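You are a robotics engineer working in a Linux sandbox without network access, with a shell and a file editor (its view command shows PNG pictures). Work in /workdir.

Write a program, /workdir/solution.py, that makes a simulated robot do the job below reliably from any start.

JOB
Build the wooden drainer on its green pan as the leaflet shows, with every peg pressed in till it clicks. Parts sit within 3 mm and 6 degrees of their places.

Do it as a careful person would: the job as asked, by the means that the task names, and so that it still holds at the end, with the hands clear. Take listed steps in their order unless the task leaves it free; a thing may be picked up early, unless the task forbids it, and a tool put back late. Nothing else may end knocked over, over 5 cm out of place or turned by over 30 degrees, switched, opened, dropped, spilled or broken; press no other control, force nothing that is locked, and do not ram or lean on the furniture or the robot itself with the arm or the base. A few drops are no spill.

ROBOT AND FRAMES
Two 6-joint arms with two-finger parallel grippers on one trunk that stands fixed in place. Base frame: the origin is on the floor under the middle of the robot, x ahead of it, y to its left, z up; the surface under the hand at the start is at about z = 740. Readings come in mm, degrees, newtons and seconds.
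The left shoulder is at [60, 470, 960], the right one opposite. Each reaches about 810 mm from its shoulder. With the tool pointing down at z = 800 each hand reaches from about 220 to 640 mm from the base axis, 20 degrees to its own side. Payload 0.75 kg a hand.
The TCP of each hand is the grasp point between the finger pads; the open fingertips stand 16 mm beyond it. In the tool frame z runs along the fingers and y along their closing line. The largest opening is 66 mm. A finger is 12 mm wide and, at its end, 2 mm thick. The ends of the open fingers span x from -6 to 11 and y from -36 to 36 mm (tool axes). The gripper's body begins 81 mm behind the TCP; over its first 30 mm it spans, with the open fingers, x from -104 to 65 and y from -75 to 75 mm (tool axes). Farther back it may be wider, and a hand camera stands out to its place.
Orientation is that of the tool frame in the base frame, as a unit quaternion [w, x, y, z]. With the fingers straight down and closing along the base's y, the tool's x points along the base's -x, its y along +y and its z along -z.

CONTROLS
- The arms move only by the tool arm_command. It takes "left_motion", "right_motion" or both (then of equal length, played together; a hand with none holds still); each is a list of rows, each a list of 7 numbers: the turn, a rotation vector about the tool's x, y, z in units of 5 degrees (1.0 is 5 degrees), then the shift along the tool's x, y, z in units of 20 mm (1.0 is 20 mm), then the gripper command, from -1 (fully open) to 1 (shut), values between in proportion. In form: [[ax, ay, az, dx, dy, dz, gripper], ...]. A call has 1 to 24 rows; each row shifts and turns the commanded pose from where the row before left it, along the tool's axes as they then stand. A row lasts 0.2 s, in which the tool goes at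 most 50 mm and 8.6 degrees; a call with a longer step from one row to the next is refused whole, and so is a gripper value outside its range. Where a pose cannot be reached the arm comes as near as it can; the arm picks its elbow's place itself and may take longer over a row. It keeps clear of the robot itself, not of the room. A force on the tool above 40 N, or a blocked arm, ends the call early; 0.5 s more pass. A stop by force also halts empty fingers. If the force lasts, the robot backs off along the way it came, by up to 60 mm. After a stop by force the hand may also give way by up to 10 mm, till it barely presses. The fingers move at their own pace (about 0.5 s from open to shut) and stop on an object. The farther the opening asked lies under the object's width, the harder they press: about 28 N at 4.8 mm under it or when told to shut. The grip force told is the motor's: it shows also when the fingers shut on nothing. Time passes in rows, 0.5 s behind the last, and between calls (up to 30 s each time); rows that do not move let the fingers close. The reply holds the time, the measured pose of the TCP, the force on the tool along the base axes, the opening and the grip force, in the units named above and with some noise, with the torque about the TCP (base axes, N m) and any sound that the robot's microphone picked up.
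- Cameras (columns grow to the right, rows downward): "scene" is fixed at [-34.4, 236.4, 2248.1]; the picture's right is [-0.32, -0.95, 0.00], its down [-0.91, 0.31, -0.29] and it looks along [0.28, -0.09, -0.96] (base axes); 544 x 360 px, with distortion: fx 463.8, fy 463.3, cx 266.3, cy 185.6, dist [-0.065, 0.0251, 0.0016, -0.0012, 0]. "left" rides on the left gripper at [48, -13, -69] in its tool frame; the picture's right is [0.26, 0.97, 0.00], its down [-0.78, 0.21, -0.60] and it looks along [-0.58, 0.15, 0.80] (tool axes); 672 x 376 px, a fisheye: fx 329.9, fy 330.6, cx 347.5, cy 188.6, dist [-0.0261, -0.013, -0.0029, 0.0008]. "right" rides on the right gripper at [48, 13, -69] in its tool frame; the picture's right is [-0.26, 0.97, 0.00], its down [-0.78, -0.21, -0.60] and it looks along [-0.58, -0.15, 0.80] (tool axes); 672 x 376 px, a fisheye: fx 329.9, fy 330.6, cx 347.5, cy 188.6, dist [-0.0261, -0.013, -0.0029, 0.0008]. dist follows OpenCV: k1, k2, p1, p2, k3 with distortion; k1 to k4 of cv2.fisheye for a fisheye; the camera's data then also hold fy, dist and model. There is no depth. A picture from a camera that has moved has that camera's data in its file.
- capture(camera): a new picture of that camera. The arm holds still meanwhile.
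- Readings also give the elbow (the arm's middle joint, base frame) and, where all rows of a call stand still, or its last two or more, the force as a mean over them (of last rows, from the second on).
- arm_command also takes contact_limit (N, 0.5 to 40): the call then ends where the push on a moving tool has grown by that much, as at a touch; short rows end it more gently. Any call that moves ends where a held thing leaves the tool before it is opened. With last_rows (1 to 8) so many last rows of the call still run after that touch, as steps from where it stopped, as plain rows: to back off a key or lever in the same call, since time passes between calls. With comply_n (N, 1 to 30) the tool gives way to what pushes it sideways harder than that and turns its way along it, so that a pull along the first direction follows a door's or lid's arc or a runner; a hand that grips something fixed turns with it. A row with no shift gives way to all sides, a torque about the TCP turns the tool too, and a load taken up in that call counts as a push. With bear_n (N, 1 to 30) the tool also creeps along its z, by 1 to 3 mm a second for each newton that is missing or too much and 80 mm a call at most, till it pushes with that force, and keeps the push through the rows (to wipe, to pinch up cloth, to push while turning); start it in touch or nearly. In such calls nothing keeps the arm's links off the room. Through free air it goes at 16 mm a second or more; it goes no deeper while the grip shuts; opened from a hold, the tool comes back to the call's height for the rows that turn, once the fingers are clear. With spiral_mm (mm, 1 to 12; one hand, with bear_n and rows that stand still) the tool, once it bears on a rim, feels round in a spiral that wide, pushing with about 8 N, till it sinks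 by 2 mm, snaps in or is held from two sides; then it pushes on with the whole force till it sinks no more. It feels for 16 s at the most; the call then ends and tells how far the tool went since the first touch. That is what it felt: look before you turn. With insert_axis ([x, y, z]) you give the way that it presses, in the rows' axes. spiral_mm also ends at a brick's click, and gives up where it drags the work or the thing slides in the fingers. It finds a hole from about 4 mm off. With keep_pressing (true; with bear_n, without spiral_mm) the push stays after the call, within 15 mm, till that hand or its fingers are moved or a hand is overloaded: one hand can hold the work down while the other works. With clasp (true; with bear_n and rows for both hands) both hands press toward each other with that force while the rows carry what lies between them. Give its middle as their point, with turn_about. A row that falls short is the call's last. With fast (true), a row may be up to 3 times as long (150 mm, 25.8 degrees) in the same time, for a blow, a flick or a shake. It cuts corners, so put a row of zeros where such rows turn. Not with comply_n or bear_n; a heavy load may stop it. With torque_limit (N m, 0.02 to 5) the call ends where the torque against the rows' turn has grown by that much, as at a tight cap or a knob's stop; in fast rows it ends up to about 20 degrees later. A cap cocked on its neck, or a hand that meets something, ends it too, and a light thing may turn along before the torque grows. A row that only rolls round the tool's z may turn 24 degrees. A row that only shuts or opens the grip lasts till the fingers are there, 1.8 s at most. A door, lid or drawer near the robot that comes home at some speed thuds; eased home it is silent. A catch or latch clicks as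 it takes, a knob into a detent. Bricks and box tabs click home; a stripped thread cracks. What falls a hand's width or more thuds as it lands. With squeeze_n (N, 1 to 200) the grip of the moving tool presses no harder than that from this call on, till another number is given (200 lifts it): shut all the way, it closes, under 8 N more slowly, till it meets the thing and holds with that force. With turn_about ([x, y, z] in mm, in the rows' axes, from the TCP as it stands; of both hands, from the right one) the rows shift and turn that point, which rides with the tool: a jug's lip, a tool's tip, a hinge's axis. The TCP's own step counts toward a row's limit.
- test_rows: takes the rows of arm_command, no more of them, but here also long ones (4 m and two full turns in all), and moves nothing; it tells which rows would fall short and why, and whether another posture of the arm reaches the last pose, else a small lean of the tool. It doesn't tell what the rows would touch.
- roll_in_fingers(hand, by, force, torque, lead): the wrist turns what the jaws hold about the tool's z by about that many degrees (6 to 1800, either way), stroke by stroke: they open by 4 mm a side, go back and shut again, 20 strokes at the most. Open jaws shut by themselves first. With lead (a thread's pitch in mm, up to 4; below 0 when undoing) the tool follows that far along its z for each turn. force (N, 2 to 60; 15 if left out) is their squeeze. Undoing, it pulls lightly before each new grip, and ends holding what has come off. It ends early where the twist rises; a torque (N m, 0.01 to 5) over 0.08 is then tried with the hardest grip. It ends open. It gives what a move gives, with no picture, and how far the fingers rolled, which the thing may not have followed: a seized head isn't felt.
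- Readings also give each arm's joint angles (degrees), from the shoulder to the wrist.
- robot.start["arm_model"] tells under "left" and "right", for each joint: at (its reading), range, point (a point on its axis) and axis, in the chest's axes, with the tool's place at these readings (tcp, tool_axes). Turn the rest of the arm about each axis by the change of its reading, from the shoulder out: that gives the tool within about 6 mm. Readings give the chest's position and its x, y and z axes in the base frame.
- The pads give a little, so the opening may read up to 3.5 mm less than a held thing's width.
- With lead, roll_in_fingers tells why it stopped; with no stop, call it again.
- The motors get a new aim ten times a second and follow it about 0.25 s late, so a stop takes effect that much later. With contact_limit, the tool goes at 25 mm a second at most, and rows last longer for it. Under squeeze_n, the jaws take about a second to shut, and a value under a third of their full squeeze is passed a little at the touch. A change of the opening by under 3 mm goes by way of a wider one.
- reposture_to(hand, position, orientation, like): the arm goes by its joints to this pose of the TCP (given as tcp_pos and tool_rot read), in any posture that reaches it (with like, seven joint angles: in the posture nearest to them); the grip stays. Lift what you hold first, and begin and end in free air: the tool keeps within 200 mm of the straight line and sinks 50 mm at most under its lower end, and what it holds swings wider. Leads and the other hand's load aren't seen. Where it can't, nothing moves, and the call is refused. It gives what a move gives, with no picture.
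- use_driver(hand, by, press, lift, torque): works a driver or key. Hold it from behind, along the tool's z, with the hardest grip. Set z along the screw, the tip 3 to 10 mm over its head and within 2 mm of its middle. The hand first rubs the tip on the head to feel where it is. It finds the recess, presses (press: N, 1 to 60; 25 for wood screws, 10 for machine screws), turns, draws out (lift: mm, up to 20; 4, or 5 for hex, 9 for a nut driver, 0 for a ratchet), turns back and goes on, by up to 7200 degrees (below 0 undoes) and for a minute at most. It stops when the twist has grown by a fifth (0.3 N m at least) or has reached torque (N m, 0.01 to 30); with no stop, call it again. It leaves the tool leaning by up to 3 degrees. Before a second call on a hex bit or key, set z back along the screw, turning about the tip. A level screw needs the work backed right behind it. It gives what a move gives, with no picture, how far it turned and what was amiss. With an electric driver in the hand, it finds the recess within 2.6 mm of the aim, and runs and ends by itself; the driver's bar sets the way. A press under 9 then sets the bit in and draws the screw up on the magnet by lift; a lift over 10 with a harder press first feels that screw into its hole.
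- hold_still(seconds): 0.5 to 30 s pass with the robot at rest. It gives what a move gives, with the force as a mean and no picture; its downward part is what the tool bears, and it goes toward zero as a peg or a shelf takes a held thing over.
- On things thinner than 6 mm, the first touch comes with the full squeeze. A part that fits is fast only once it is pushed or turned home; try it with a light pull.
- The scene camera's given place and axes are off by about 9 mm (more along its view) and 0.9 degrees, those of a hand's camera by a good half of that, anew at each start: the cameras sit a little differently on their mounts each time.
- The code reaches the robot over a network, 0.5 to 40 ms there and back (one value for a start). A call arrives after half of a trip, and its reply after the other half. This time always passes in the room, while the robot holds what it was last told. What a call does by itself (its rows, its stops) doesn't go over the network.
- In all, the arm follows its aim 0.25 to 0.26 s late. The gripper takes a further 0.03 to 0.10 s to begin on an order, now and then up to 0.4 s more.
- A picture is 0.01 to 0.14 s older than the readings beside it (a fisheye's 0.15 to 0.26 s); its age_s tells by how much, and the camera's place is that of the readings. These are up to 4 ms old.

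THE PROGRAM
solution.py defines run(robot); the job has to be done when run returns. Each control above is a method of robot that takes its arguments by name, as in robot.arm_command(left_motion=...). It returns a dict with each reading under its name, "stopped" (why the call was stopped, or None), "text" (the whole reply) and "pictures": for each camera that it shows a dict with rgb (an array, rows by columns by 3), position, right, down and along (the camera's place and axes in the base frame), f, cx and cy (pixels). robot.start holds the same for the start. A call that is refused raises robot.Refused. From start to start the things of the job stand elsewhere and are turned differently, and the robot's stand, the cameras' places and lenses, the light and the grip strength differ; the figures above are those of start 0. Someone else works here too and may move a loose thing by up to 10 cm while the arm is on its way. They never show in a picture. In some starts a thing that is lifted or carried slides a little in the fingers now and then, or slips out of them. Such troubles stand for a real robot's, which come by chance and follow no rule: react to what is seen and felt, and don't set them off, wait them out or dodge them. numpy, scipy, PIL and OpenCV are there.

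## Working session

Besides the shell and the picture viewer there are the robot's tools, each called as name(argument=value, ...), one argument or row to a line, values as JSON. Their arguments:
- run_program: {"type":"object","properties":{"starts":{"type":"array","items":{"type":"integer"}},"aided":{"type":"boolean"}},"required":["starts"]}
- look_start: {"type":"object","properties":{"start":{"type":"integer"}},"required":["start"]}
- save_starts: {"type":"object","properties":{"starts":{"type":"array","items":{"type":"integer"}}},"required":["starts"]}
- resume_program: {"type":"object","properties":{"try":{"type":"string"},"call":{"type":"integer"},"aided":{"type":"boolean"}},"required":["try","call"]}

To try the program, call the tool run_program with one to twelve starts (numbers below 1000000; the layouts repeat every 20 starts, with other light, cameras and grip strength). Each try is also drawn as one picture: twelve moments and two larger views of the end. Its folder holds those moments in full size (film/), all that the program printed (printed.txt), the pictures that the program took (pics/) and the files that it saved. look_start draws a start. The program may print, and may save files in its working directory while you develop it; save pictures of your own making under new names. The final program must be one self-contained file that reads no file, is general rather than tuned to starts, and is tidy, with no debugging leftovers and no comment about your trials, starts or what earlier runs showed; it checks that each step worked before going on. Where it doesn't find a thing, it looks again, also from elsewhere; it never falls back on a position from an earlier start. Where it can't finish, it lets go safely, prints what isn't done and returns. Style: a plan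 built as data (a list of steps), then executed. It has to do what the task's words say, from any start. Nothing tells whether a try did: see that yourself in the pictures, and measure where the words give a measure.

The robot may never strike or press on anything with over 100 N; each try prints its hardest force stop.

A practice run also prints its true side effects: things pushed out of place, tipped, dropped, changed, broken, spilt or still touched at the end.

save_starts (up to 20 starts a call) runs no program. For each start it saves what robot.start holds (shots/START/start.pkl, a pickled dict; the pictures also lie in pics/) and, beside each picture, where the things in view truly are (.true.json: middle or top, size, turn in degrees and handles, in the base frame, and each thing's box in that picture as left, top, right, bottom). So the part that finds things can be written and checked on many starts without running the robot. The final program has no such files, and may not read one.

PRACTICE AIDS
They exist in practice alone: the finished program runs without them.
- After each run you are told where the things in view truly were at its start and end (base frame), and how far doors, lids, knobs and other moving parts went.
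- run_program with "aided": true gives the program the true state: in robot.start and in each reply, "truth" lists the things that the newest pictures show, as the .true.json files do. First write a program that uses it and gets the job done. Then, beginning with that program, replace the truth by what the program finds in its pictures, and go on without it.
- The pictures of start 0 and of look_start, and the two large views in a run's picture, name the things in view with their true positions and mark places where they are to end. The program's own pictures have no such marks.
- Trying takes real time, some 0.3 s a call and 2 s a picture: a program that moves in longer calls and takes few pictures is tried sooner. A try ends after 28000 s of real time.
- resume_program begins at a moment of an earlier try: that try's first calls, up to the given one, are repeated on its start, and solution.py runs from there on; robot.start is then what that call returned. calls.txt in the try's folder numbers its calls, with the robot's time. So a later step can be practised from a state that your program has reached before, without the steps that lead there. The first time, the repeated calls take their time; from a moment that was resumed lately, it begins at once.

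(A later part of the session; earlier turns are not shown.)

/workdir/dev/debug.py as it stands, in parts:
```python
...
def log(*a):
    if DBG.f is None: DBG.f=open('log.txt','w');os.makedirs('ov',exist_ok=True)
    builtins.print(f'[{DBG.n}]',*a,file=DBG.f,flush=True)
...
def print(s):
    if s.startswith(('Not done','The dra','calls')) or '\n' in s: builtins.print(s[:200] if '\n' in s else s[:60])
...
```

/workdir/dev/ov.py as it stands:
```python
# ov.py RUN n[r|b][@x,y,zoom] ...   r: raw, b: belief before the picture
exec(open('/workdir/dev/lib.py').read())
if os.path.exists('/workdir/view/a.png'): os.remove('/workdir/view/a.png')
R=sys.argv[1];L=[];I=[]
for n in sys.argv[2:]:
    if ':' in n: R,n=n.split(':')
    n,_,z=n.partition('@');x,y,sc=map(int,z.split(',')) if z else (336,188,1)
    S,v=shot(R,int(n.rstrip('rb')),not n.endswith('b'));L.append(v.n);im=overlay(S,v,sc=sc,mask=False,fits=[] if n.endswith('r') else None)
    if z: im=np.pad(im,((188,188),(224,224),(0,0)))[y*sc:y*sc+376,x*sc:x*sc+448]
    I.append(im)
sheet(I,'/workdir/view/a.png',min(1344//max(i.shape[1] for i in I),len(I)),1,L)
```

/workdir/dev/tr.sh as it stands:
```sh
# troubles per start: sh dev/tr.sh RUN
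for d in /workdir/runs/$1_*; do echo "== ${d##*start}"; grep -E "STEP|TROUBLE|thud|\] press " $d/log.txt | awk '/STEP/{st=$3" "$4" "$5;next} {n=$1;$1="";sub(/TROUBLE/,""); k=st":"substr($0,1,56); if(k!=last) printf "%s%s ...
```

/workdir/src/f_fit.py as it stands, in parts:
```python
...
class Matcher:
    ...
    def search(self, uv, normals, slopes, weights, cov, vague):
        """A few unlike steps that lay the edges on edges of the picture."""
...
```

run_program(
  starts=[60,62,65,68,69,72,73,75,76,78],
)

```text
start 60: the program ran to its end; ended at 1486 s after 1089 calls; force stops 0; side effects: none; picture: runs/021_start60/film.png
truly, at the start (base frame, mm): green drainer pan middle [444.0, 112.0, 747.0], turned -95.0 degrees; notched bearer middle [476.0, 428.0, 761.0], turned -94.0 degrees; notched bearer middle [408.0, 361.0, 761.0], turned -93.0 degrees; plate rail middle [398.0, 640.0, 757.0], turned -141.0 degrees; plate rail middle [296.0, 154.0, 752.0], turned -90.0 degrees; glass rail middle [416.0, 510.0, 760.0], turned -3.0 degrees; cream cutlery pot middle [558.0, -278.0, 790.0], turned -12.0 degrees; green pot divider middle [525.0, -148.0, 798.0], turned -90.0 degrees; short drainer peg middle [320.0, -118.0, 786.0], turned -90.0 degrees; short drainer peg middle [320.0, -164.0, 786.0], turned -90.0 degrees; short drainer peg middle [320.0, -210.0, 786.0], turned -90.0 degrees; short drainer peg middle [320.0, -256.0, 786.0], turned -90.0 degrees; short drainer peg middle [320.0, -302.0, 786.0], turned -90.0 degrees; short drainer peg middle [368.0, -118.0, 786.0], turned -90.0 degrees; short drainer peg middle [368.0, -164.0, 786.0], turned -90.0 degrees; short drainer peg middle [368.0, -210.0, 786.0], turned -90.0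 degrees
truly, at the end (base frame, mm): green drainer pan middle [444.0, 112.0, 747.0], turned -95.0 degrees; notched bearer middle [438.0, 52.0, 758.0], turned -95.0 degrees; notched bearer middle [454.0, 242.0, 758.0], turned -95.0 degrees; plate rail middle [385.0, 153.0, 765.0], turned 85.0 degrees; plate rail middle [446.0, 147.0, 765.0], turned -95.0 degrees; glass rail middle [508.0, 142.0, 765.0], turned -95.0 degrees; cream cutlery pot middle [432.0, -20.0, 787.0], turned 85.0 degrees; green pot divider middle [432.0, -20.0, 799.0], turned -95.0 degrees; short drainer peg middle [452.0, 219.0, 801.0], turned -66.0 degrees; short drainer peg middle [449.0, 183.0, 801.0], turned -96.0 degrees; short drainer peg middle [446.0, 147.0, 801.0], turned -32.0 degrees; short drainer peg middle [443.0, 111.0, 801.0], turned -3.0 degrees; short drainer peg middle [440.0, 75.0, 801.0], turned -157.0 degrees; short drainer peg middle [391.0, 225.0, 801.0], turned -95.0 degrees; short drainer peg middle [388.0, 189.0, 801.0], turned 9.0 degrees; short drainer peg middle [385.0, 153.0, 801.0], turned 70.0 degrees
The drainer is built.
calls 1089 sim 1486s real 1804s cpu 160s

start 62: the program ran to its end; ended at 1674 s after 1210 calls; force stops 1, the hardest at 40 N; side effects: none; picture: runs/021_start62/film.png
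truly, at the start (base frame, mm): green drainer pan middle [513.0, 119.0, 747.0], turned 86.0 degrees; notched bearer middle [532.0, 399.0, 761.0], turned -96.0 degrees; notched bearer middle [527.0, 349.0, 761.0], turned -96.0 degrees; plate rail middle [495.0, 567.0, 760.0], turned -19.0 degrees; plate rail middle [537.0, 448.0, 760.0], turned -6.0 degrees; glass rail middle [541.0, 498.0, 760.0], turned -6.0 degrees; cream cutlery pot middle [602.0, -359.0, 788.0], turned -136.0 degrees; green pot divider middle [625.0, -148.0, 798.0], turned -90.0 degrees; short drainer peg middle [420.0, -118.0, 786.0], turned -90.0 degrees; short drainer peg middle [420.0, -164.0, 786.0], turned -90.0 degrees; short drainer peg middle [420.0, -210.0, 786.0], turned -90.0 degrees; short drainer peg middle [420.0, -256.0, 786.0], turned -90.0 degrees; short drainer peg middle [420.0, -302.0, 786.0], turned -90.0 degrees; short drainer peg middle [468.0, -118.0, 786.0], turned -90.0 degrees; short drainer peg middle [468.0, -164.0, 786.0], turned -90.0 degrees; short drainer peg middle [468.0, -210.0, 786.0], turned -90.0 degrees
truly, at the end (base frame, mm): green drainer pan middle [506.0, 117.0, 747.0], turned 86.0 degrees; notched bearer middle [511.0, 177.0, 758.0], turned -94.0 degrees; notched bearer middle [497.0, -13.0, 758.0], turned -94.0 degrees; plate rail middle [565.0, 77.0, 765.0], turned -94.0 degrees; plate rail middle [504.0, 82.0, 765.0], turned -94.0 degrees; glass rail middle [443.0, 86.0, 765.0], turned -94.0 degrees; cream cutlery pot middle [515.0, 249.0, 787.0], turned 86.0 degrees; green pot divider middle [515.0, 248.0, 799.0], turned 86.0 degrees; short drainer peg middle [498.0, 10.0, 801.0], turned -50.0 degrees; short drainer peg middle [501.0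, 46.0, 801.0], turned -4.0 degrees; short drainer peg middle [504.0, 82.0, 801.0], turned -34.0 degrees; short drainer peg middle [506.0, 118.0, 801.0], turned 86.0 degrees; short drainer peg middle [509.0, 154.0, 801.0], turned 100.0 degrees; short drainer peg middle [560.0, 5.0, 801.0], turned -81.0 degrees; short drainer peg middle [562.0, 41.0, 801.0], turned -92.0 degrees; short drainer peg middle [565.0, 77.0, 802.0], turned 100.0 degrees
The drainer is built.
calls 1210 sim 1674s real 1971s cpu 155s

start 65: the program ran to its end; ended at 1882 s after 1334 calls; force stops 1, the hardest at 40 N; side effects: none; picture: runs/021_start65/film.png
truly, at the start (base frame, mm): green drainer pan middle [509.0, 118.0, 747.0], turned -83.0 degrees; notched bearer middle [547.0, 407.0, 761.0], turned 87.0 degrees; notched bearer middle [509.0, 361.0, 761.0], turned -86.0 degrees; plate rail middle [495.0, 560.0, 760.0], turned 4.0 degrees; plate rail middle [340.0, 228.0, 752.0], turned -83.0 degrees; glass rail middle [429.0, 461.0, 760.0], turned 12.0 degrees; cream cutlery pot middle [564.0, -329.0, 790.0], turned 28.0 degrees; green pot divider middle [575.0, -148.0, 798.0], turned -90.0 degrees; short drainer peg middle [370.0, -118.0, 786.0], turned -90.0 degrees; short drainer peg middle [370.0, -164.0, 786.0], turned -90.0 degrees; short drainer peg middle [370.0, -210.0, 786.0], turned -90.0 degrees; short drainer peg middle [370.0, -256.0, 786.0], turned -90.0 degrees; short drainer peg middle [370.0, -302.0, 786.0], turned -90.0 degrees; short drainer peg middle [418.0, -118.0, 786.0], turned -90.0 degrees; short drainer peg middle [418.0, -164.0, 786.0], turned -90.0 degrees; short drainer peg middle [418.0, -210.0, 786.0], turned -90.0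 degrees
truly, at the end (base frame, mm): green drainer pan middle [509.0, 118.0, 747.0], turned -83.0 degrees; notched bearer middle [516.0, 59.0, 758.0], turned 98.0 degrees; notched bearer middle [491.0, 247.0, 758.0], turned -82.0 degrees; plate rail middle [442.0, 145.0, 765.0], turned -83.0 degrees; plate rail middle [504.0, 153.0, 765.0], turned -82.0 degrees; glass rail middle [565.0, 162.0, 765.0], turned -83.0 degrees; cream cutlery pot middle [526.0, -13.0, 787.0], turned 97.0 degrees; green pot divider middle [495.0, -17.0, 794.0], turned -83.0 degrees; short drainer peg middle [494.0, 225.0, 801.0], turned -84.0 degrees; short drainer peg middle [498.0, 189.0, 801.0], turned -62.0 degrees; short drainer peg middle [503.0, 153.0, 801.0], turned -69.0 degrees; short drainer peg middle [508.0, 117.0, 801.0], turned 99.0 degrees; short drainer peg middle [513.0, 82.0, 801.0], turned -114.0 degrees; short drainer peg middle [433.0, 216.0, 801.0], turned 22.0 degrees; short drainer peg middle [437.0, 180.0, 801.0], turned 52.0 degrees; short drainer peg middle [442.0, 145.0, 801.0], turned -52.0 degrees
The drainer is built.
calls 1334 sim 1882s real 2233s cpu 169s

start 68: the program ran to its end; ended at 1752 s after 1205 calls; force stops 0; side effects: none; picture: runs/021_start68/film.png
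truly, at the start (base frame, mm): green drainer pan middle [512.0, 117.0, 747.0], turned -93.0 degrees; notched bearer middle [494.0, 394.0, 761.0], turned -91.0 degrees; notched bearer middle [493.0, 344.0, 761.0], turned -91.0 degrees; plate rail middle [522.0, 714.0, 752.0], turned -157.0 degrees; plate rail middle [495.0, 444.0, 760.0], turned -1.0 degrees; glass rail middle [470.0, 535.0, 760.0], turned 176.0 degrees; cream cutlery pot middle [628.0, -300.0, 790.0], turned -114.0 degrees; green pot divider middle [575.0, -148.0, 798.0], turned -90.0 degrees; short drainer peg middle [370.0, -118.0, 786.0], turned -90.0 degrees; short drainer peg middle [370.0, -164.0, 786.0], turned -90.0 degrees; short drainer peg middle [370.0, -210.0, 786.0], turned -90.0 degrees; short drainer peg middle [370.0, -256.0, 786.0], turned -90.0 degrees; short drainer peg middle [370.0, -302.0, 786.0], turned -90.0 degrees; short drainer peg middle [418.0, -118.0, 786.0], turned -90.0 degrees; short drainer peg middle [418.0, -164.0, 786.0], turned -90.0 degrees; short drainer peg middle [418.0, -210.0, 786.0], turned -90.0 degrees
truly, at the end (base frame, mm): green drainer pan middle [515.0, 116.0, 747.0], turned -93.0 degrees; notched bearer middle [512.0, 56.0, 758.0], turned -93.0 degrees; notched bearer middle [522.0, 246.0, 758.0], turned -93.0 degrees; plate rail middle [455.0, 154.0, 765.0], turned 87.0 degrees; plate rail middle [517.0, 151.0, 765.0], turned -93.0 degrees; glass rail middle [579.0, 148.0, 765.0], turned 87.0 degrees; cream cutlery pot middle [507.0, -16.0, 787.0], turned -93.0 degrees; green pot divider middle [507.0, -15.0, 799.0], turned -93.0 degrees; short drainer peg middle [521.0, 222.0, 802.0], turned -68.0 degrees; short drainer peg middle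 [518.0, 187.0, 801.0], turned 56.0 degrees; short drainer peg middle [517.0, 151.0, 801.0], turned 25.0 degrees; short drainer peg middle [515.0, 115.0, 801.0], turned -5.0 degrees; short drainer peg middle [512.0, 78.0, 801.0], turned -171.0 degrees; short drainer peg middle [459.0, 226.0, 801.0], turned -93.0 degrees; short drainer peg middle [457.0, 190.0, 801.0], turned 86.0 degrees; short drainer peg middle [455.0, 154.0, 801.0], turned 54.0 degrees
The drainer is built.
calls 1205 sim 1752s real 2003s cpu 160s

start 69: the program ran to its end; ended at 1148 s after 897 calls; force stops 0; side effects: none; picture: runs/021_start69/film.png
truly, at the start (base frame, mm): green drainer pan middle [510.0, 20.0, 747.0], turned -90.0 degrees; notched bearer middle [592.0, 278.0, 761.0], turned -80.0 degrees; notched bearer middle [379.0, 240.0, 761.0], turned -104.0 degrees; plate rail middle [650.0, 553.0, 752.0], turned 173.0 degrees; plate rail middle [539.0, 328.0, 760.0], turned 0.0 degrees; glass rail middle [490.0, 400.0, 760.0], turned 0.0 degrees; cream cutlery pot middle [507.0, -456.0, 788.0], turned 163.0 degrees; green pot divider middle [575.0, -248.0, 798.0], turned -90.0 degrees; short drainer peg middle [370.0, -218.0, 786.0], turned -90.0 degrees; short drainer peg middle [370.0, -264.0, 786.0], turned -90.0 degrees; short drainer peg middle [370.0, -310.0, 786.0], turned -90.0 degrees; short drainer peg middle [370.0, -356.0, 786.0], turned -90.0 degrees; short drainer peg middle [370.0, -402.0, 786.0], turned -90.0 degrees; short drainer peg middle [418.0, -218.0, 786.0], turned -90.0 degrees; short drainer peg middle [418.0, -264.0, 786.0], turned -90.0 degrees; short drainer peg middle [418.0, -310.0, 786.0], turned -90.0 degrees
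truly, at the end (base frame, mm): green drainer pan middle [496.0, 16.0, 747.0], turned -90.0 degrees; notched bearer middle [497.0, -44.0, 758.0], turned -90.0 degrees; notched bearer middle [498.0, 146.0, 758.0], turned -90.0 degrees; plate rail middle [436.0, 52.0, 765.0], turned 90.0 degrees; plate rail middle [497.0, 51.0, 765.0], turned -90.0 degrees; glass rail middle [559.0, 51.0, 765.0], turned -90.0 degrees; cream cutlery pot middle [495.0, -116.0, 787.0], turned 90.0 degrees; green pot divider middle [494.0, -116.0, 799.0], turned -90.0 degrees; short drainer peg middle [497.0, 122.0, 801.0], turned 27.0 degrees; short drainer peg middle [497.0, 86.0, 801.0], turned -88.0 degrees; short drainer peg middle [496.0, 51.0, 801.0], turned -64.0 degrees; short drainer peg middle [496.0, 14.0, 801.0], turned -44.0 degrees; short drainer peg middle [496.0, -22.0, 801.0], turned -44.0 degrees; short drainer peg middle [436.0, 123.0, 801.0], turned -43.0 degrees; short drainer peg middle [436.0, 87.0, 801.0], turned -61.0 degrees; short drainer peg middle [436.0, 52.0, 801.0], turned -63.0 degrees
The drainer is built.
calls 897 sim 1148s real 1454s cpu 126s

start 72: the program ran to its end; ended at 1593 s after 1062 calls; force stops 0; side effects: none; picture: runs/021_start72/film.png
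truly, at the start (base frame, mm): green drainer pan middle [527.0, 18.0, 747.0], turned -94.0 degrees; notched bearer middle [488.0, 263.0, 761.0], turned 100.0 degrees; notched bearer middle [347.0, 226.0, 761.0], turned -175.0 degrees; plate rail middle [534.0, 566.0, 752.0], turned -179.0 degrees; plate rail middle [482.0, 348.0, 760.0], turned -1.0 degrees; glass rail middle [417.0, 434.0, 760.0], turned 176.0 degrees; cream cutlery pot middle [456.0, -529.0, 782.0], turned 26.0 degrees; green pot divider middle [575.0, -248.0, 798.0], turned -90.0 degrees; short drainer peg middle [370.0, -218.0, 786.0], turned -90.0 degrees; short drainer peg middle [370.0, -264.0, 786.0], turned -90.0 degrees; short drainer peg middle [370.0, -310.0, 786.0], turned -90.0 degrees; short drainer peg middle [370.0, -356.0, 786.0], turned -90.0 degrees; short drainer peg middle [370.0, -402.0, 786.0], turned -90.0 degrees; short drainer peg middle [418.0, -218.0, 786.0], turned -90.0 degrees; short drainer peg middle [418.0, -264.0, 786.0], turned -90.0 degrees; short drainer peg middle [418.0, -310.0, 786.0], turned -90.0 degrees
truly, at the end (base frame, mm): green drainer pan middle [514.0, 12.0, 747.0], turned -94.0 degrees; notched bearer middle [510.0, -48.0, 758.0], turned -94.0 degrees; notched bearer middle [525.0, 141.0, 758.0], turned -94.0 degrees; plate rail middle [456.0, 51.0, 765.0], turned 86.0 degrees; plate rail middle [517.0, 46.0, 765.0], turned -94.0 degrees; glass rail middle [579.0, 42.0, 765.0], turned 86.0 degrees; cream cutlery pot middle [504.0, -120.0, 787.0], turned -94.0 degrees; green pot divider middle [503.0, -119.0, 799.0], turned -94.0 degrees; short drainer peg middle [523.0, 118.0, 801.0], turned 22.0 degrees; short drainer peg middle [520.0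, 82.0, 801.0], turned -36.0 degrees; short drainer peg middle [517.0, 46.0, 801.0], turned -79.0 degrees; short drainer peg middle [514.0, 10.0, 801.0], turned -49.0 degrees; short drainer peg middle [511.0, -26.0, 801.0], turned -48.0 degrees; short drainer peg middle [462.0, 122.0, 801.0], turned -32.0 degrees; short drainer peg middle [459.0, 86.0, 801.0], turned -65.0 degrees; short drainer peg middle [456.0, 51.0, 801.0], turned -18.0 degrees
The drainer is built.
calls 1062 sim 1593s real 1811s cpu 165s

start 73: the program ran to its end; ended at 1659 s after 1213 calls; force stops 0; side effects: none; picture: runs/021_start73/film.png
truly, at the start (base frame, mm): green drainer pan middle [491.0, 112.0, 747.0], turned -88.0 degrees; notched bearer middle [501.0, 390.0, 761.0], turned -94.0 degrees; notched bearer middle [497.0, 341.0, 761.0], turned -94.0 degrees; plate rail middle [527.0, 556.0, 760.0], turned -13.0 degrees; plate rail middle [504.0, 440.0, 760.0], turned -4.0 degrees; glass rail middle [507.0, 490.0, 760.0], turned -4.0 degrees; cream cutlery pot middle [625.0, -263.0, 790.0], turned 146.0 degrees; green pot divider middle [575.0, -148.0, 798.0], turned -90.0 degrees; short drainer peg middle [370.0, -118.0, 786.0], turned -90.0 degrees; short drainer peg middle [370.0, -164.0, 786.0], turned -90.0 degrees; short drainer peg middle [370.0, -210.0, 786.0], turned -90.0 degrees; short drainer peg middle [370.0, -256.0, 786.0], turned -90.0 degrees; short drainer peg middle [370.0, -302.0, 786.0], turned -90.0 degrees; short drainer peg middle [418.0, -118.0, 786.0], turned -90.0 degrees; short drainer peg middle [418.0, -164.0, 786.0], turned -90.0 degrees; short drainer peg middle [418.0, -210.0, 786.0], turned -90.0 degrees
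truly, at the end (base frame, mm): green drainer pan middle [490.0, 112.0, 747.0], turned -88.0 degrees; notched bearer middle [493.0, 51.0, 758.0], turned -87.0 degrees; notched bearer middle [484.0, 241.0, 758.0], turned -87.0 degrees; plate rail middle [426.0, 143.0, 765.0], turned -88.0 degrees; plate rail middle [488.0, 147.0, 765.0], turned -88.0 degrees; glass rail middle [550.0, 149.0, 765.0], turned -88.0 degrees; cream cutlery pot middle [496.0, -21.0, 787.0], turned 92.0 degrees; green pot divider middle [495.0, -21.0, 799.0], turned -88.0 degrees; short drainer peg middle [485.0, 219.0, 801.0], turned -73.0 degrees; short drainer peg middle [486.0, 183.0, 801.0], turned -74.0 degrees; short drainer peg middle [488.0, 147.0, 801.0], turned 49.0 degrees; short drainer peg middle [489.0, 111.0, 801.0], turned 90.0 degrees; short drainer peg middle [491.0, 75.0, 801.0], turned 18.0 degrees; short drainer peg middle [423.0, 215.0, 801.0], turned -147.0 degrees; short drainer peg middle [425.0, 179.0, 801.0], turned 34.0 degrees; short drainer peg middle [426.0, 143.0, 801.0], turned 33.0 degrees
The drainer is built.
calls 1213 sim 1659s real 2030s cpu 164s

start 75: the program ran to its end; ended at 1319 s after 991 calls; force stops 0; side effects: none; picture: runs/021_start75/film.png
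truly, at the start (base frame, mm): green drainer pan middle [521.0, 11.0, 747.0], turned -91.0 degrees; notched bearer middle [607.0, 323.0, 761.0], turned -92.0 degrees; notched bearer middle [351.0, 226.0, 761.0], turned 6.0 degrees; plate rail middle [482.0, 450.0, 760.0], turned 3.0 degrees; plate rail middle [521.0, 359.0, 760.0], turned -178.0 degrees; glass rail middle [485.0, 400.0, 760.0], turned 3.0 degrees; cream cutlery pot middle [652.0, -284.0, 788.0], turned 4.0 degrees; green pot divider middle [575.0, -248.0, 798.0], turned -90.0 degrees; short drainer peg middle [370.0, -218.0, 786.0], turned -90.0 degrees; short drainer peg middle [370.0, -264.0, 786.0], turned -90.0 degrees; short drainer peg middle [370.0, -310.0, 786.0], turned -90.0 degrees; short drainer peg middle [370.0, -356.0, 786.0], turned -90.0 degrees; short drainer peg middle [370.0, -402.0, 786.0], turned -90.0 degrees; short drainer peg middle [418.0, -218.0, 786.0], turned -90.0 degrees; short drainer peg middle [418.0, -264.0, 786.0], turned -90.0 degrees; short drainer peg middle [418.0, -310.0, 786.0], turned -90.0 degrees
truly, at the end (base frame, mm): green drainer pan middle [506.0, 4.0, 747.0], turned -92.0 degrees; notched bearer middle [505.0, -56.0, 758.0], turned -91.0 degrees; notched bearer middle [510.0, 134.0, 758.0], turned 89.0 degrees; plate rail middle [446.0, 41.0, 765.0], turned -92.0 degrees; plate rail middle [507.0, 38.0, 765.0], turned 88.0 degrees; glass rail middle [569.0, 37.0, 765.0], turned -92.0 degrees; cream cutlery pot middle [502.0, -127.0, 787.0], turned 88.0 degrees; green pot divider middle [501.0, -128.0, 799.0], turned -92.0 degrees; short drainer peg middle [509.0, 110.0, 801.0], turned -135.0 degrees; short drainer peg middle [508.0, 74.0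, 801.0], turned -45.0 degrees; short drainer peg middle [507.0, 38.0, 801.0], turned -32.0 degrees; short drainer peg middle [506.0, 2.0, 801.0], turned -31.0 degrees; short drainer peg middle [505.0, -33.0, 801.0], turned -45.0 degrees; short drainer peg middle [447.0, 112.0, 801.0], turned -45.0 degrees; short drainer peg middle [447.0, 76.0, 801.0], turned -63.0 degrees; short drainer peg middle [446.0, 41.0, 801.0], turned -63.0 degrees
The drainer is built.
calls 991 sim 1319s real 1687s cpu 136s

start 76: the program ran to its end; ended at 1893 s after 1322 calls; force stops 0; side effects: none; picture: runs/021_start76/film.png
truly, at the start (base frame, mm): green drainer pan middle [559.0, 126.0, 747.0], turned -87.0 degrees; notched bearer middle [562.0, 416.0, 761.0], turned 68.0 degrees; notched bearer middle [400.0, 124.0, 753.0], turned -13.0 degrees; plate rail middle [579.0, 635.0, 758.0], turned 151.0 degrees; plate rail middle [549.0, 495.0, 760.0], turned -9.0 degrees; glass rail middle [557.0, 544.0, 760.0], turned -9.0 degrees; cream cutlery pot middle [658.0, -311.0, 790.0], turned 178.0 degrees; green pot divider middle [625.0, -148.0, 798.0], turned -90.0 degrees; short drainer peg middle [420.0, -118.0, 786.0], turned -90.0 degrees; short drainer peg middle [420.0, -164.0, 786.0], turned -90.0 degrees; short drainer peg middle [420.0, -210.0, 786.0], turned -90.0 degrees; short drainer peg middle [420.0, -256.0, 786.0], turned -90.0 degrees; short drainer peg middle [420.0, -302.0, 786.0], turned -90.0 degrees; short drainer peg middle [468.0, -118.0, 786.0], turned -90.0 degrees; short drainer peg middle [468.0, -164.0, 786.0], turned -90.0 degrees; short drainer peg middle [468.0, -210.0, 786.0], turned -90.0 degrees
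truly, at the end (base frame, mm): green drainer pan middle [548.0, 122.0, 747.0], turned -88.0 degrees; notched bearer middle [550.0, 62.0, 758.0], turned 92.0 degrees; notched bearer middle [545.0, 252.0, 758.0], turned 92.0 degrees; plate rail middle [486.0, 155.0, 765.0], turned 92.0 degrees; plate rail middle [547.0, 157.0, 765.0], turned -88.0 degrees; glass rail middle [609.0, 159.0, 765.0], turned -88.0 degrees; cream cutlery pot middle [551.0, -10.0, 787.0], turned -88.0 degrees; green pot divider middle [550.0, -10.0, 799.0], turned -89.0 degrees; short drainer peg middle [545.0, 229.0, 801.0], turned 46.0 degrees; short drainer peg middle [546.0, 193.0, 801.0], turned 15.0 degrees; short drainer peg middle [546.0, 157.0, 801.0], turned 33.0 degrees; short drainer peg middle [547.0, 121.0, 801.0], turned -32.0 degrees; short drainer peg middle [549.0, 85.0, 801.0], turned 75.0 degrees; short drainer peg middle [484.0, 227.0, 801.0], turned 1.0 degrees; short drainer peg middle [485.0, 191.0, 801.0], turned 33.0 degrees; short drainer peg middle [485.0, 156.0, 801.0], turned 44.0 degrees
The drainer is built.
calls 1322 sim 1893s real 2187s cpu 161s

start 78: the program ran to its end; ended at 1694 s after 1234 calls; force stops 0; side effects: none; picture: runs/021_start78/film.png
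truly, at the start (base frame, mm): green drainer pan middle [471.0, 114.0, 747.0], turned -89.0 degrees; notched bearer middle [298.0, 290.0, 758.0], turned 8.0 degrees; notched bearer middle [435.0, 346.0, 761.0], turned -93.0 degrees; plate rail middle [501.0, 671.0, 752.0], turned -150.0 degrees; plate rail middle [441.0, 445.0, 760.0], turned -3.0 degrees; glass rail middle [407.0, 495.0, 760.0], turned 175.0 degrees; cream cutlery pot middle [352.0, -408.0, 782.0], turned 81.0 degrees; green pot divider middle [525.0, -148.0, 798.0], turned -90.0 degrees; short drainer peg middle [320.0, -118.0, 786.0], turned -90.0 degrees; short drainer peg middle [320.0, -164.0, 786.0], turned -90.0 degrees; short drainer peg middle [320.0, -210.0, 786.0], turned -90.0 degrees; short drainer peg middle [320.0, -256.0, 786.0], turned -90.0 degrees; short drainer peg middle [320.0, -302.0, 786.0], turned -90.0 degrees; short drainer peg middle [368.0, -118.0, 786.0], turned -90.0 degrees; short drainer peg middle [368.0, -164.0, 786.0], turned -90.0 degrees; short drainer peg middle [368.0, -210.0, 786.0], turned -90.0 degrees
truly, at the end (base frame, mm): green drainer pan middle [471.0, 114.0, 747.0], turned -89.0 degrees; notched bearer middle [467.0, 244.0, 758.0], turned 91.0 degrees; notched bearer middle [471.0, 54.0, 758.0], turned -89.0 degrees; plate rail middle [407.0, 147.0, 765.0], turned 91.0 degrees; plate rail middle [469.0, 149.0, 765.0], turned -89.0 degrees; glass rail middle [531.0, 151.0, 765.0], turned 91.0 degrees; cream cutlery pot middle [473.0, -18.0, 787.0], turned -89.0 degrees; green pot divider middle [473.0, -18.0, 799.0], turned -89.0 degrees; short drainer peg middle [467.0, 221.0, 801.0], turned -61.0 degrees; short drainer peg middle [468.0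, 185.0, 801.0], turned -89.0 degrees; short drainer peg middle [469.0, 149.0, 801.0], turned 124.0 degrees; short drainer peg middle [470.0, 113.0, 801.0], turned 89.0 degrees; short drainer peg middle [470.0, 77.0, 801.0], turned 94.0 degrees; short drainer peg middle [405.0, 219.0, 801.0], turned 15.0 degrees; short drainer peg middle [406.0, 184.0, 801.0], turned 31.0 degrees; short drainer peg middle [407.0, 147.0, 801.0], turned -13.0 degrees
The drainer is built.
calls 1234 sim 1694s real 2050s cpu 177s
```

```bash
cd /workdir; sh dev/tr.sh 021
```

```text
== 60
== 62
[413] peg 3 glass:  the tall peg is not where it was
[422] peg 3 glass:  the left arm does not reach that far
== 65
[571] peg 2 middle:  no way is found to take the short peg to its place
[871] peg 1 front:  the short peg is not where it was
[1233] pot  :  the right arm does not reach that far
[1323] check the drainer:  not seen in place: divider
== 68
[555] peg 2 middle:  the short peg is not where it was
== 69
== 72
[748] peg 3 front:  the left arm was out of reach+
[794] peg 4 front:  the left arm was out of reach
[870] pot  :  the pot is not where it was
== 73
== 75
== 76
== 78
[166] middle  :  the bearer is not seen in its place
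[388] peg 2 glass:  the tall peg is not gripped
```

```bash
cd /workdir; awk '/STEP pot/,/STEP have/' runs/021_start65/log.txt | grep -E "miss|sink l|sink r|wiggle|aim|say|release|TROUB|STEP|width|check|JUMP|trk.* (pot|divider) " | sed -E 's/left,right |right,left //; s/t=[0-9]+//; s/ +/ /g; s/trk ([LR]+) (p|d)[a-z]+ True /\2/; s/(sc[0-9\/]+) \[.*/\1/' | awk '{n=$1;$1="";printf "%s%s",(/sink|aim|say|release|STEP|TROUB/?"\n"n:""),$0}' | sed -E 's/([0-9]\.[0-9])[0-9]/\1/g; s/miss -> //g; s/right divider //g' | cut -c1-230 | tail -14; awk '/STEP check/,0' runs/021_start65/log.txt | grep -E "trk.*(pot|divider)" | awk '{printf "%s%s%s ",$1,substr($4,1,1),$6}'
```

```text
[1195] sink pot 0.0 psc73/70 [ 0.2 -2.5 -0.0 4.8 0.8 4.7] wiggle right pot 2.6 2.0 psc71/73 [ 0.0 -2.8 0.1 3.2 1.1 4.6] wiggle right pot 2.8 4.0
[1203] say stopped in row 22 (right hand): the force on the tool passed its limit at 40 N (the readings are from after the stop); the commanded pose is now the measured one psc69/66 [-0.5 -1.5 0.0 0.6 1.8 3.9] [-0.0 -1.8 -0.0 0.9 
[1209] aim pot 8.5 psc78/71 [ 0.6 -3.7 -0.2 8.1 8.9 42.6] psc80/73 [ 0.6 -1.6 0.1 1.6 2.1 19.0] psc75/73 [ 0.2 -0.9 0.4 1.2 1.6 10.0] psc79/72 [ 0.4 -0.8 0.3 1.7 2.1 15.3] psc78/72 [ 0.4 -0.7 0.3 3.3 1.6 14.2] psc76/73 [ 0.2 -0.3 
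[1229] sink pot 0.0 psc71/73 [-0.1 -0.0 0.0 0.9 1.3 0.3]
[1232] release right pan
[1233] TROUBLE the right arm does not reach that far [-0.1 -0.0 0.0 0.9 1.3 0.3] check pot psc71 [-0.5 -0.5 0.0 0.7 1.1 0.0]
[1240] STEP divider [ -0.7 0.3 172.5 -140.4 -30.3 -1.7] dsc79 dsc80 dsc76 width 47.7 27.7 dsc74
[1251] aim divider 85.0 psc73 dsc84/76 [ 0.3 0.7 0.2 -0.7 1.9 101.7] psc73 dsc83/77 [ 0.1 0.2 0.0 0.9 1.2 95.2] psc72 dsc80/79 [ 0.1 0.1 -0.2 0.2 1.3 89.4] psc73 dsc82/77 [ 0.1 0.1 -0.1 -0.1 1.5 85.2] psc73 dsc81/77 [-0.1 -0.1 0.4
[1277] sink divider 77.0 psc73 dsc80/79 [ 0.5 0.4 0.1 -0.7 3.3 77.9]
[1280] sink divider 62.0 psc73 dsc78/82 [ 3.4 0.6 0.5 -0.3 1.8 77.5] wiggle 73.8 2.0 psc73 dsc80/81 [ 2.2 0.8 0.4 -0.7 3.4 77.9] wiggle 74.3 4.0 psc55/50 dsc42/77 JUMP 72/80 [-1. 6. -1.1 -0.4 -0. 0.2] [ 7.3 0.6 0.8 -2.5 11.8 61.4]
[1290] sink divider 30.0 psc70/50 dsc66/76 [ 0.5 0.2 0.0 0.0 6.8 21.3]
[1293] sink divider 12.0 psc69/57 dsc67 [-0.2 0.2 -0.0 -0.0 6.0 8.6]
[1296] release right pot check divider psc62/57 dsc59/44 [-0.9 0.2 0.6 -0.0 5.7 -3.3] psc76 trk R divider False sc40 psc68 dsc51 JUMP 70 [-0. 0.1 -6. 0.6 -3.3 0.5] [-0.9 0.2 -5.4 0.5 2.2 -2.8]
[1307] STEP have the pan in its place
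[1311]psc70 [1311]dsc [1313]dsc [1317]dsc18 [1321]dsc [1323]dsc30 [1327]psc82 [1327]dsc [1330]dsc20 [1333]dsc47 
```

```bash
cd /workdir; export OMP_NUM_THREADS=1 OPENBLAS_NUM_THREADS=1; sed -n '/^def divider_shape/,/^def /p' src/b_shapes.py | head -12; python dev/ov.py 021_start65 1286 1289 1304 1307 | tail -1
```

```text
def divider_shape():
    shape = Shape("divider", (49, 4, 100), GREEN)
    (x, y, z), radius = shape.half, 11.8
    arc = [(x - radius + radius * np.cos(a), z - radius + radius * np.sin(a)) for a in np.linspace(0, np.pi / 2, 5)]
    half = [(x, 14 - z)] + arc
    for face in (-y, y):
        shape.path([(u, face, v) for u, v in half] + [(-u, face, v) for u, v in half[::-1]])
    shape.solid((-x, -y, -z), (x, y, z - 7))
    shape.solid((-18, -y, -z), (18, y, z))
    return shape
```

View /workdir/view/a.png

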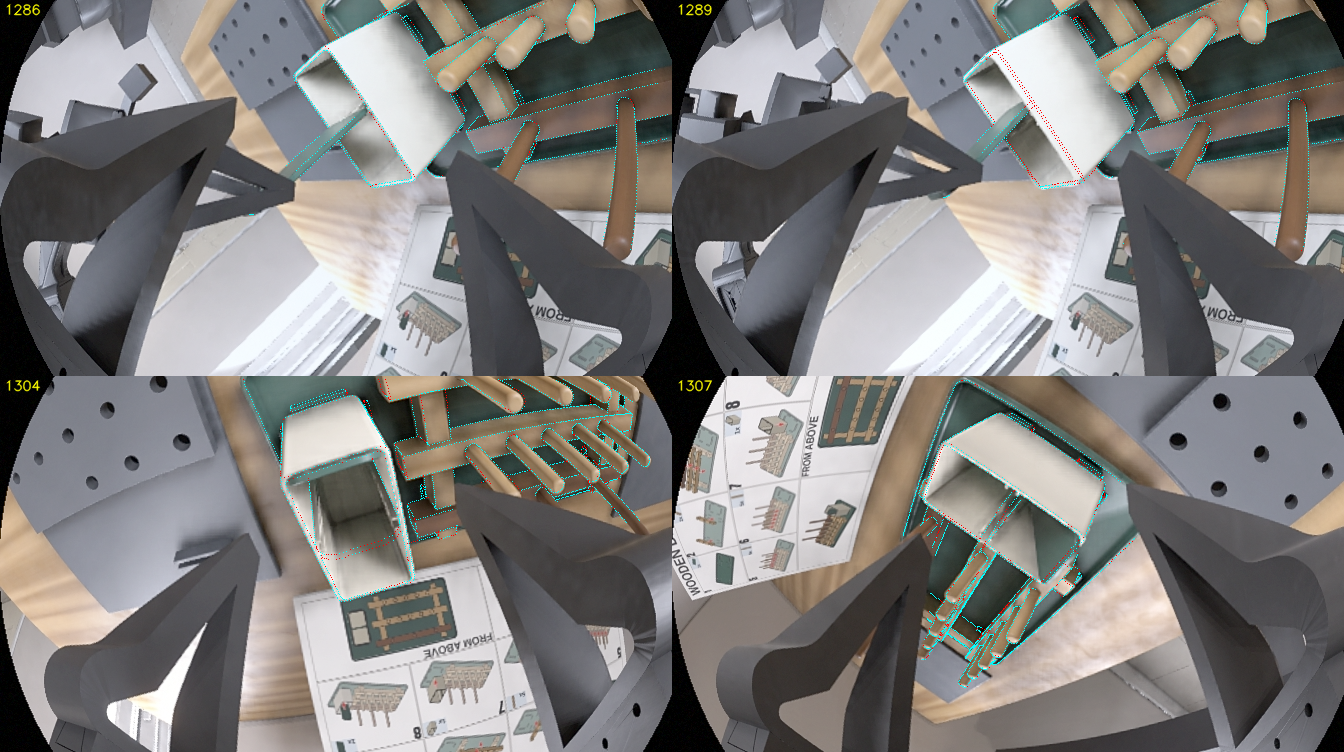

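```bash
cd /workdir; export OMP_NUM_THREADS=1 OPENBLAS_NUM_THREADS=1; cat > dev/drift.py <<'E'
# accuracy of aim and of the first descent; wiggle counts
import re,glob,sys,collections,numpy as np
np.set_printoptions(precision=1,suppress=True)
R=collections.defaultdict(list);C=collections.defaultdict(lambda:np.zeros(4))
V=lambda s:np.array(s.split(),float)
for d in sum([glob.glob(f'/workdir/runs/{r}_*') for r in sys.argv[1:]],[]):
    st=None
    for l in open(d+'/log.txt'):
        w=l.split()
        if len(w)<2: continue
        if w[1]=='STEP': kind={'middle':'rail','glass':'rail','front':'rail'}.get(w[2],w[2]);C[kind][0]+=1
        if w[1]=='aim': st='aim';C[kind][1]+=1
        if w[1]=='wiggle': C[kind][2]+=1
        if w[1]=='miss' and st=='aim': last=V(re.search(r'-> \[(.*)\]',l)[1]);C[kind][3]+=1
        m=re.search(r'mov (.) \[(.*?)\] err \[(.*?)\]',l)
        if m and st=='aim':
            p=V(m[2])[:2]-(60,470 if m[1]=='l' else -470);p/=np.hypot(*p);e=V(m[3]);e=[e[:2]@p,np.cross([*p,0],e)[2],e[2]]
            if ' F [' in l: R[kind].append(e+[np.hypot(*last[3:5])]);st=None
            else: R['free'].append(e)
for k,v in R.items(): print(k,len(v),'rad/tan/z/aim mean',np.mean(v,0),'sd',np.std(v,0),'steps/aims/wiggles/looks',C[k] if k!='free' else '')
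E
python dev/drift.py 018 021
```

```text
free 1562 rad/tan/z/aim mean [ 0.   0.  -0.1] sd [1.  0.8 1.8] steps/aims/wiggles/looks 
bearer 36 rad/tan/z/aim mean [-0.2 -0.4  1.2  0.6] sd [1.  0.7 1.7 0.3] steps/aims/wiggles/looks [ 36.  36.  14. 192.]
rail 58 rad/tan/z/aim mean [-0.9  0.1 -2.2  0.6] sd [1.  0.9 1.5 0.4] steps/aims/wiggles/looks [ 54.  58.  41. 375.]
peg 241 rad/tan/z/aim mean [-0.6  0.1 -0.7  0.7] sd [0.9 0.5 1.9 0.3] steps/aims/wiggles/looks [ 234.  241.   36. 1103.]
pot 20 rad/tan/z/aim mean [-0.   0.3  1.4  0.7] sd [1.1 0.9 2.3 0.5] steps/aims/wiggles/looks [ 18.  20.   9. 104.]
divider 25 rad/tan/z/aim mean [-0.5 -0.1 -1.1  0.7] sd [0.9 0.7 3.3 0.5] steps/aims/wiggles/looks [ 18.  25.  24. 168.]
```

```bash
cd /workdir; for f in runs/0{18,21}_*/log.txt; do awk '/STEP divider/,/STEP have/' $f | awk '/sink (l|r)/{h=$5} /miss/{sub(/.*-> \[/,"");m=$5} /sink -> True/&&h<70{printf "%.1f ",m}'; printf "| "; done; echo; grep -m2 -A1 "say left hand out" runs/021_start72/log.txt | cut -c1-175; for k in 62:413 65:871 68:555 78:388 78:166; do grep -B4 -m1 "^\[${k#*:}\] TROUBLE" runs/021_start${k%:*}/log.txt | cut -c1-100; done; grep -B2 "say stopped" runs/021_start62/log.txt | cut -c1-100
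```

```text
0.3 -0.2 0.7 | 0.3 -0.1 0.2 | 2.1 0.0 -0.8 | 1.3 1.2 0.1 | 0.8 3.5 0.6 | 1.0 1.0 1.3 | 3.0 1.1 1.5 | 0.8 -0.5 3.2 0.5 0.6 1.1 | 1.4 1.4 1.1 | -0.2 -0.5 -0.7 | 11.8 6.9 6.1 | 1.7 1.3 0.4 | 0.1 -0.3 -0.6 | 0.5 0.3 0.7 | 0.8 0.6 0.6 | 0.8 0.8 0.3 | 0.5 0.8 1.2 | 1.5 1.4 0.7 | 
[747]   say left hand out of reach, approached as far as the arm can: row 23 (row 23: the arm would meet the robot's body; short by 8.0 mm and 2.0 degrees)
[748]    mov l [251. 136. 923.] err [ 2.  -2.7 -3.9] 0.6deg q [ -43.   12.  151. -137.   68.   53.] F [0. 0. 0.] [-1.9, -0.3, -10.6]
--
[754]   say left hand out of reach, approached as far as the arm can: row 22 (row 22: the arm would meet the robot's body; short by 3.0 mm and 1.0 degrees)
[755]   say left hand out of reach, approached as far as the arm can: row 2 (row 2: the arm would meet the robot's body; short by 3.0 mm and 1.0 degrees)
[411]    trk R tall peg True sc45 JUMP 60 [ -0.  -22.6   0.4   2.8  -0.8   8. ]
[411] seize left tall peg   26.0 t=523
[412]    mov l [470. 133. 931.] err [ 1.   1.2 -5.1] 0.4deg q [-17.  34.  86. -75.  73.  28.]
[413]    trk L tall peg False sc29 [-0. -0. -0.  0.  0. -0.]
[413] TROUBLE the tall peg is not where it was
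[869]    mov r [ 206. -482. 1043.] err [0.7 1.  2.5] 0.9deg q [  1. -41. 128.  -0.  93.  -0.]
[870]    mov l [ 418. -125.  896.] err [ 1.5 -2.9 15.1] 1.0deg q [-58.  54.  43.  -2.  50.   9.]
[871]    trk L peg stand True sc82 [-0.  0.  0.  0.  0. -0.]
[871]    trk L short peg None sc [0. 0. 0. 0. 0. 0.]
[871] TROUBLE the short peg is not where it was
[552]    mov l [ 356.  120. 1016.] err [-1.5  0.1 -1.4] 0.2deg q [-52.  -5. 117.  11.  21.  16.]
[553]    trk L short peg True sc76 [-0.  -0.6 -0.   0.5  0.  -0.6]
[554]    mov l [374. 102. 993.] err [ 0.4  0.4 -1.9] 0.3deg
[555]    trk L short peg False sc26 [ 0. -0. -0.  0.  0.  0.]
[555] TROUBLE the short peg is not where it was
[385]    mov r [356.   3. 895.] err [-0.4 -0.1 -0.6] 0.3deg
[386]    trk R tall peg True sc56 JUMP 77 [-3.7 -2.2  0.  -0.4 -0.1 -5.6]
[387]    mov r [358.   7. 893.] err [-0.6 -2.  -2.5] 0.7deg
[388]    width 7.5 24.6
[388] TROUBLE the tall peg is not gripped
[163] wiggle left middle rail 5.0 4.0 t=279
[164]    mov l [465. 134. 783.] err [-0.9  0.2 -1.8] 0.2deg F [-0. -0. -3.] [11.0, -11.7, -6.9]
[166]    trk RL pan True sc55/71 [ 0.  -0.  -0.1 -1.8 -0.1 -0. ]
[166]    trk RL bearer False sc44 [0. 0. 0. 0. 0. 0.]
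[166] TROUBLE the bearer is not seen in its place
[268] miss -> [-0.23  2.7  -0.57 -0.25  0.76  5.68]
[268] wiggle left front rail 6.1 4.0 t=344
[269]   say stopped in row 24 (left hand): the force on the tool passed its limit at 40 N (the readi
```

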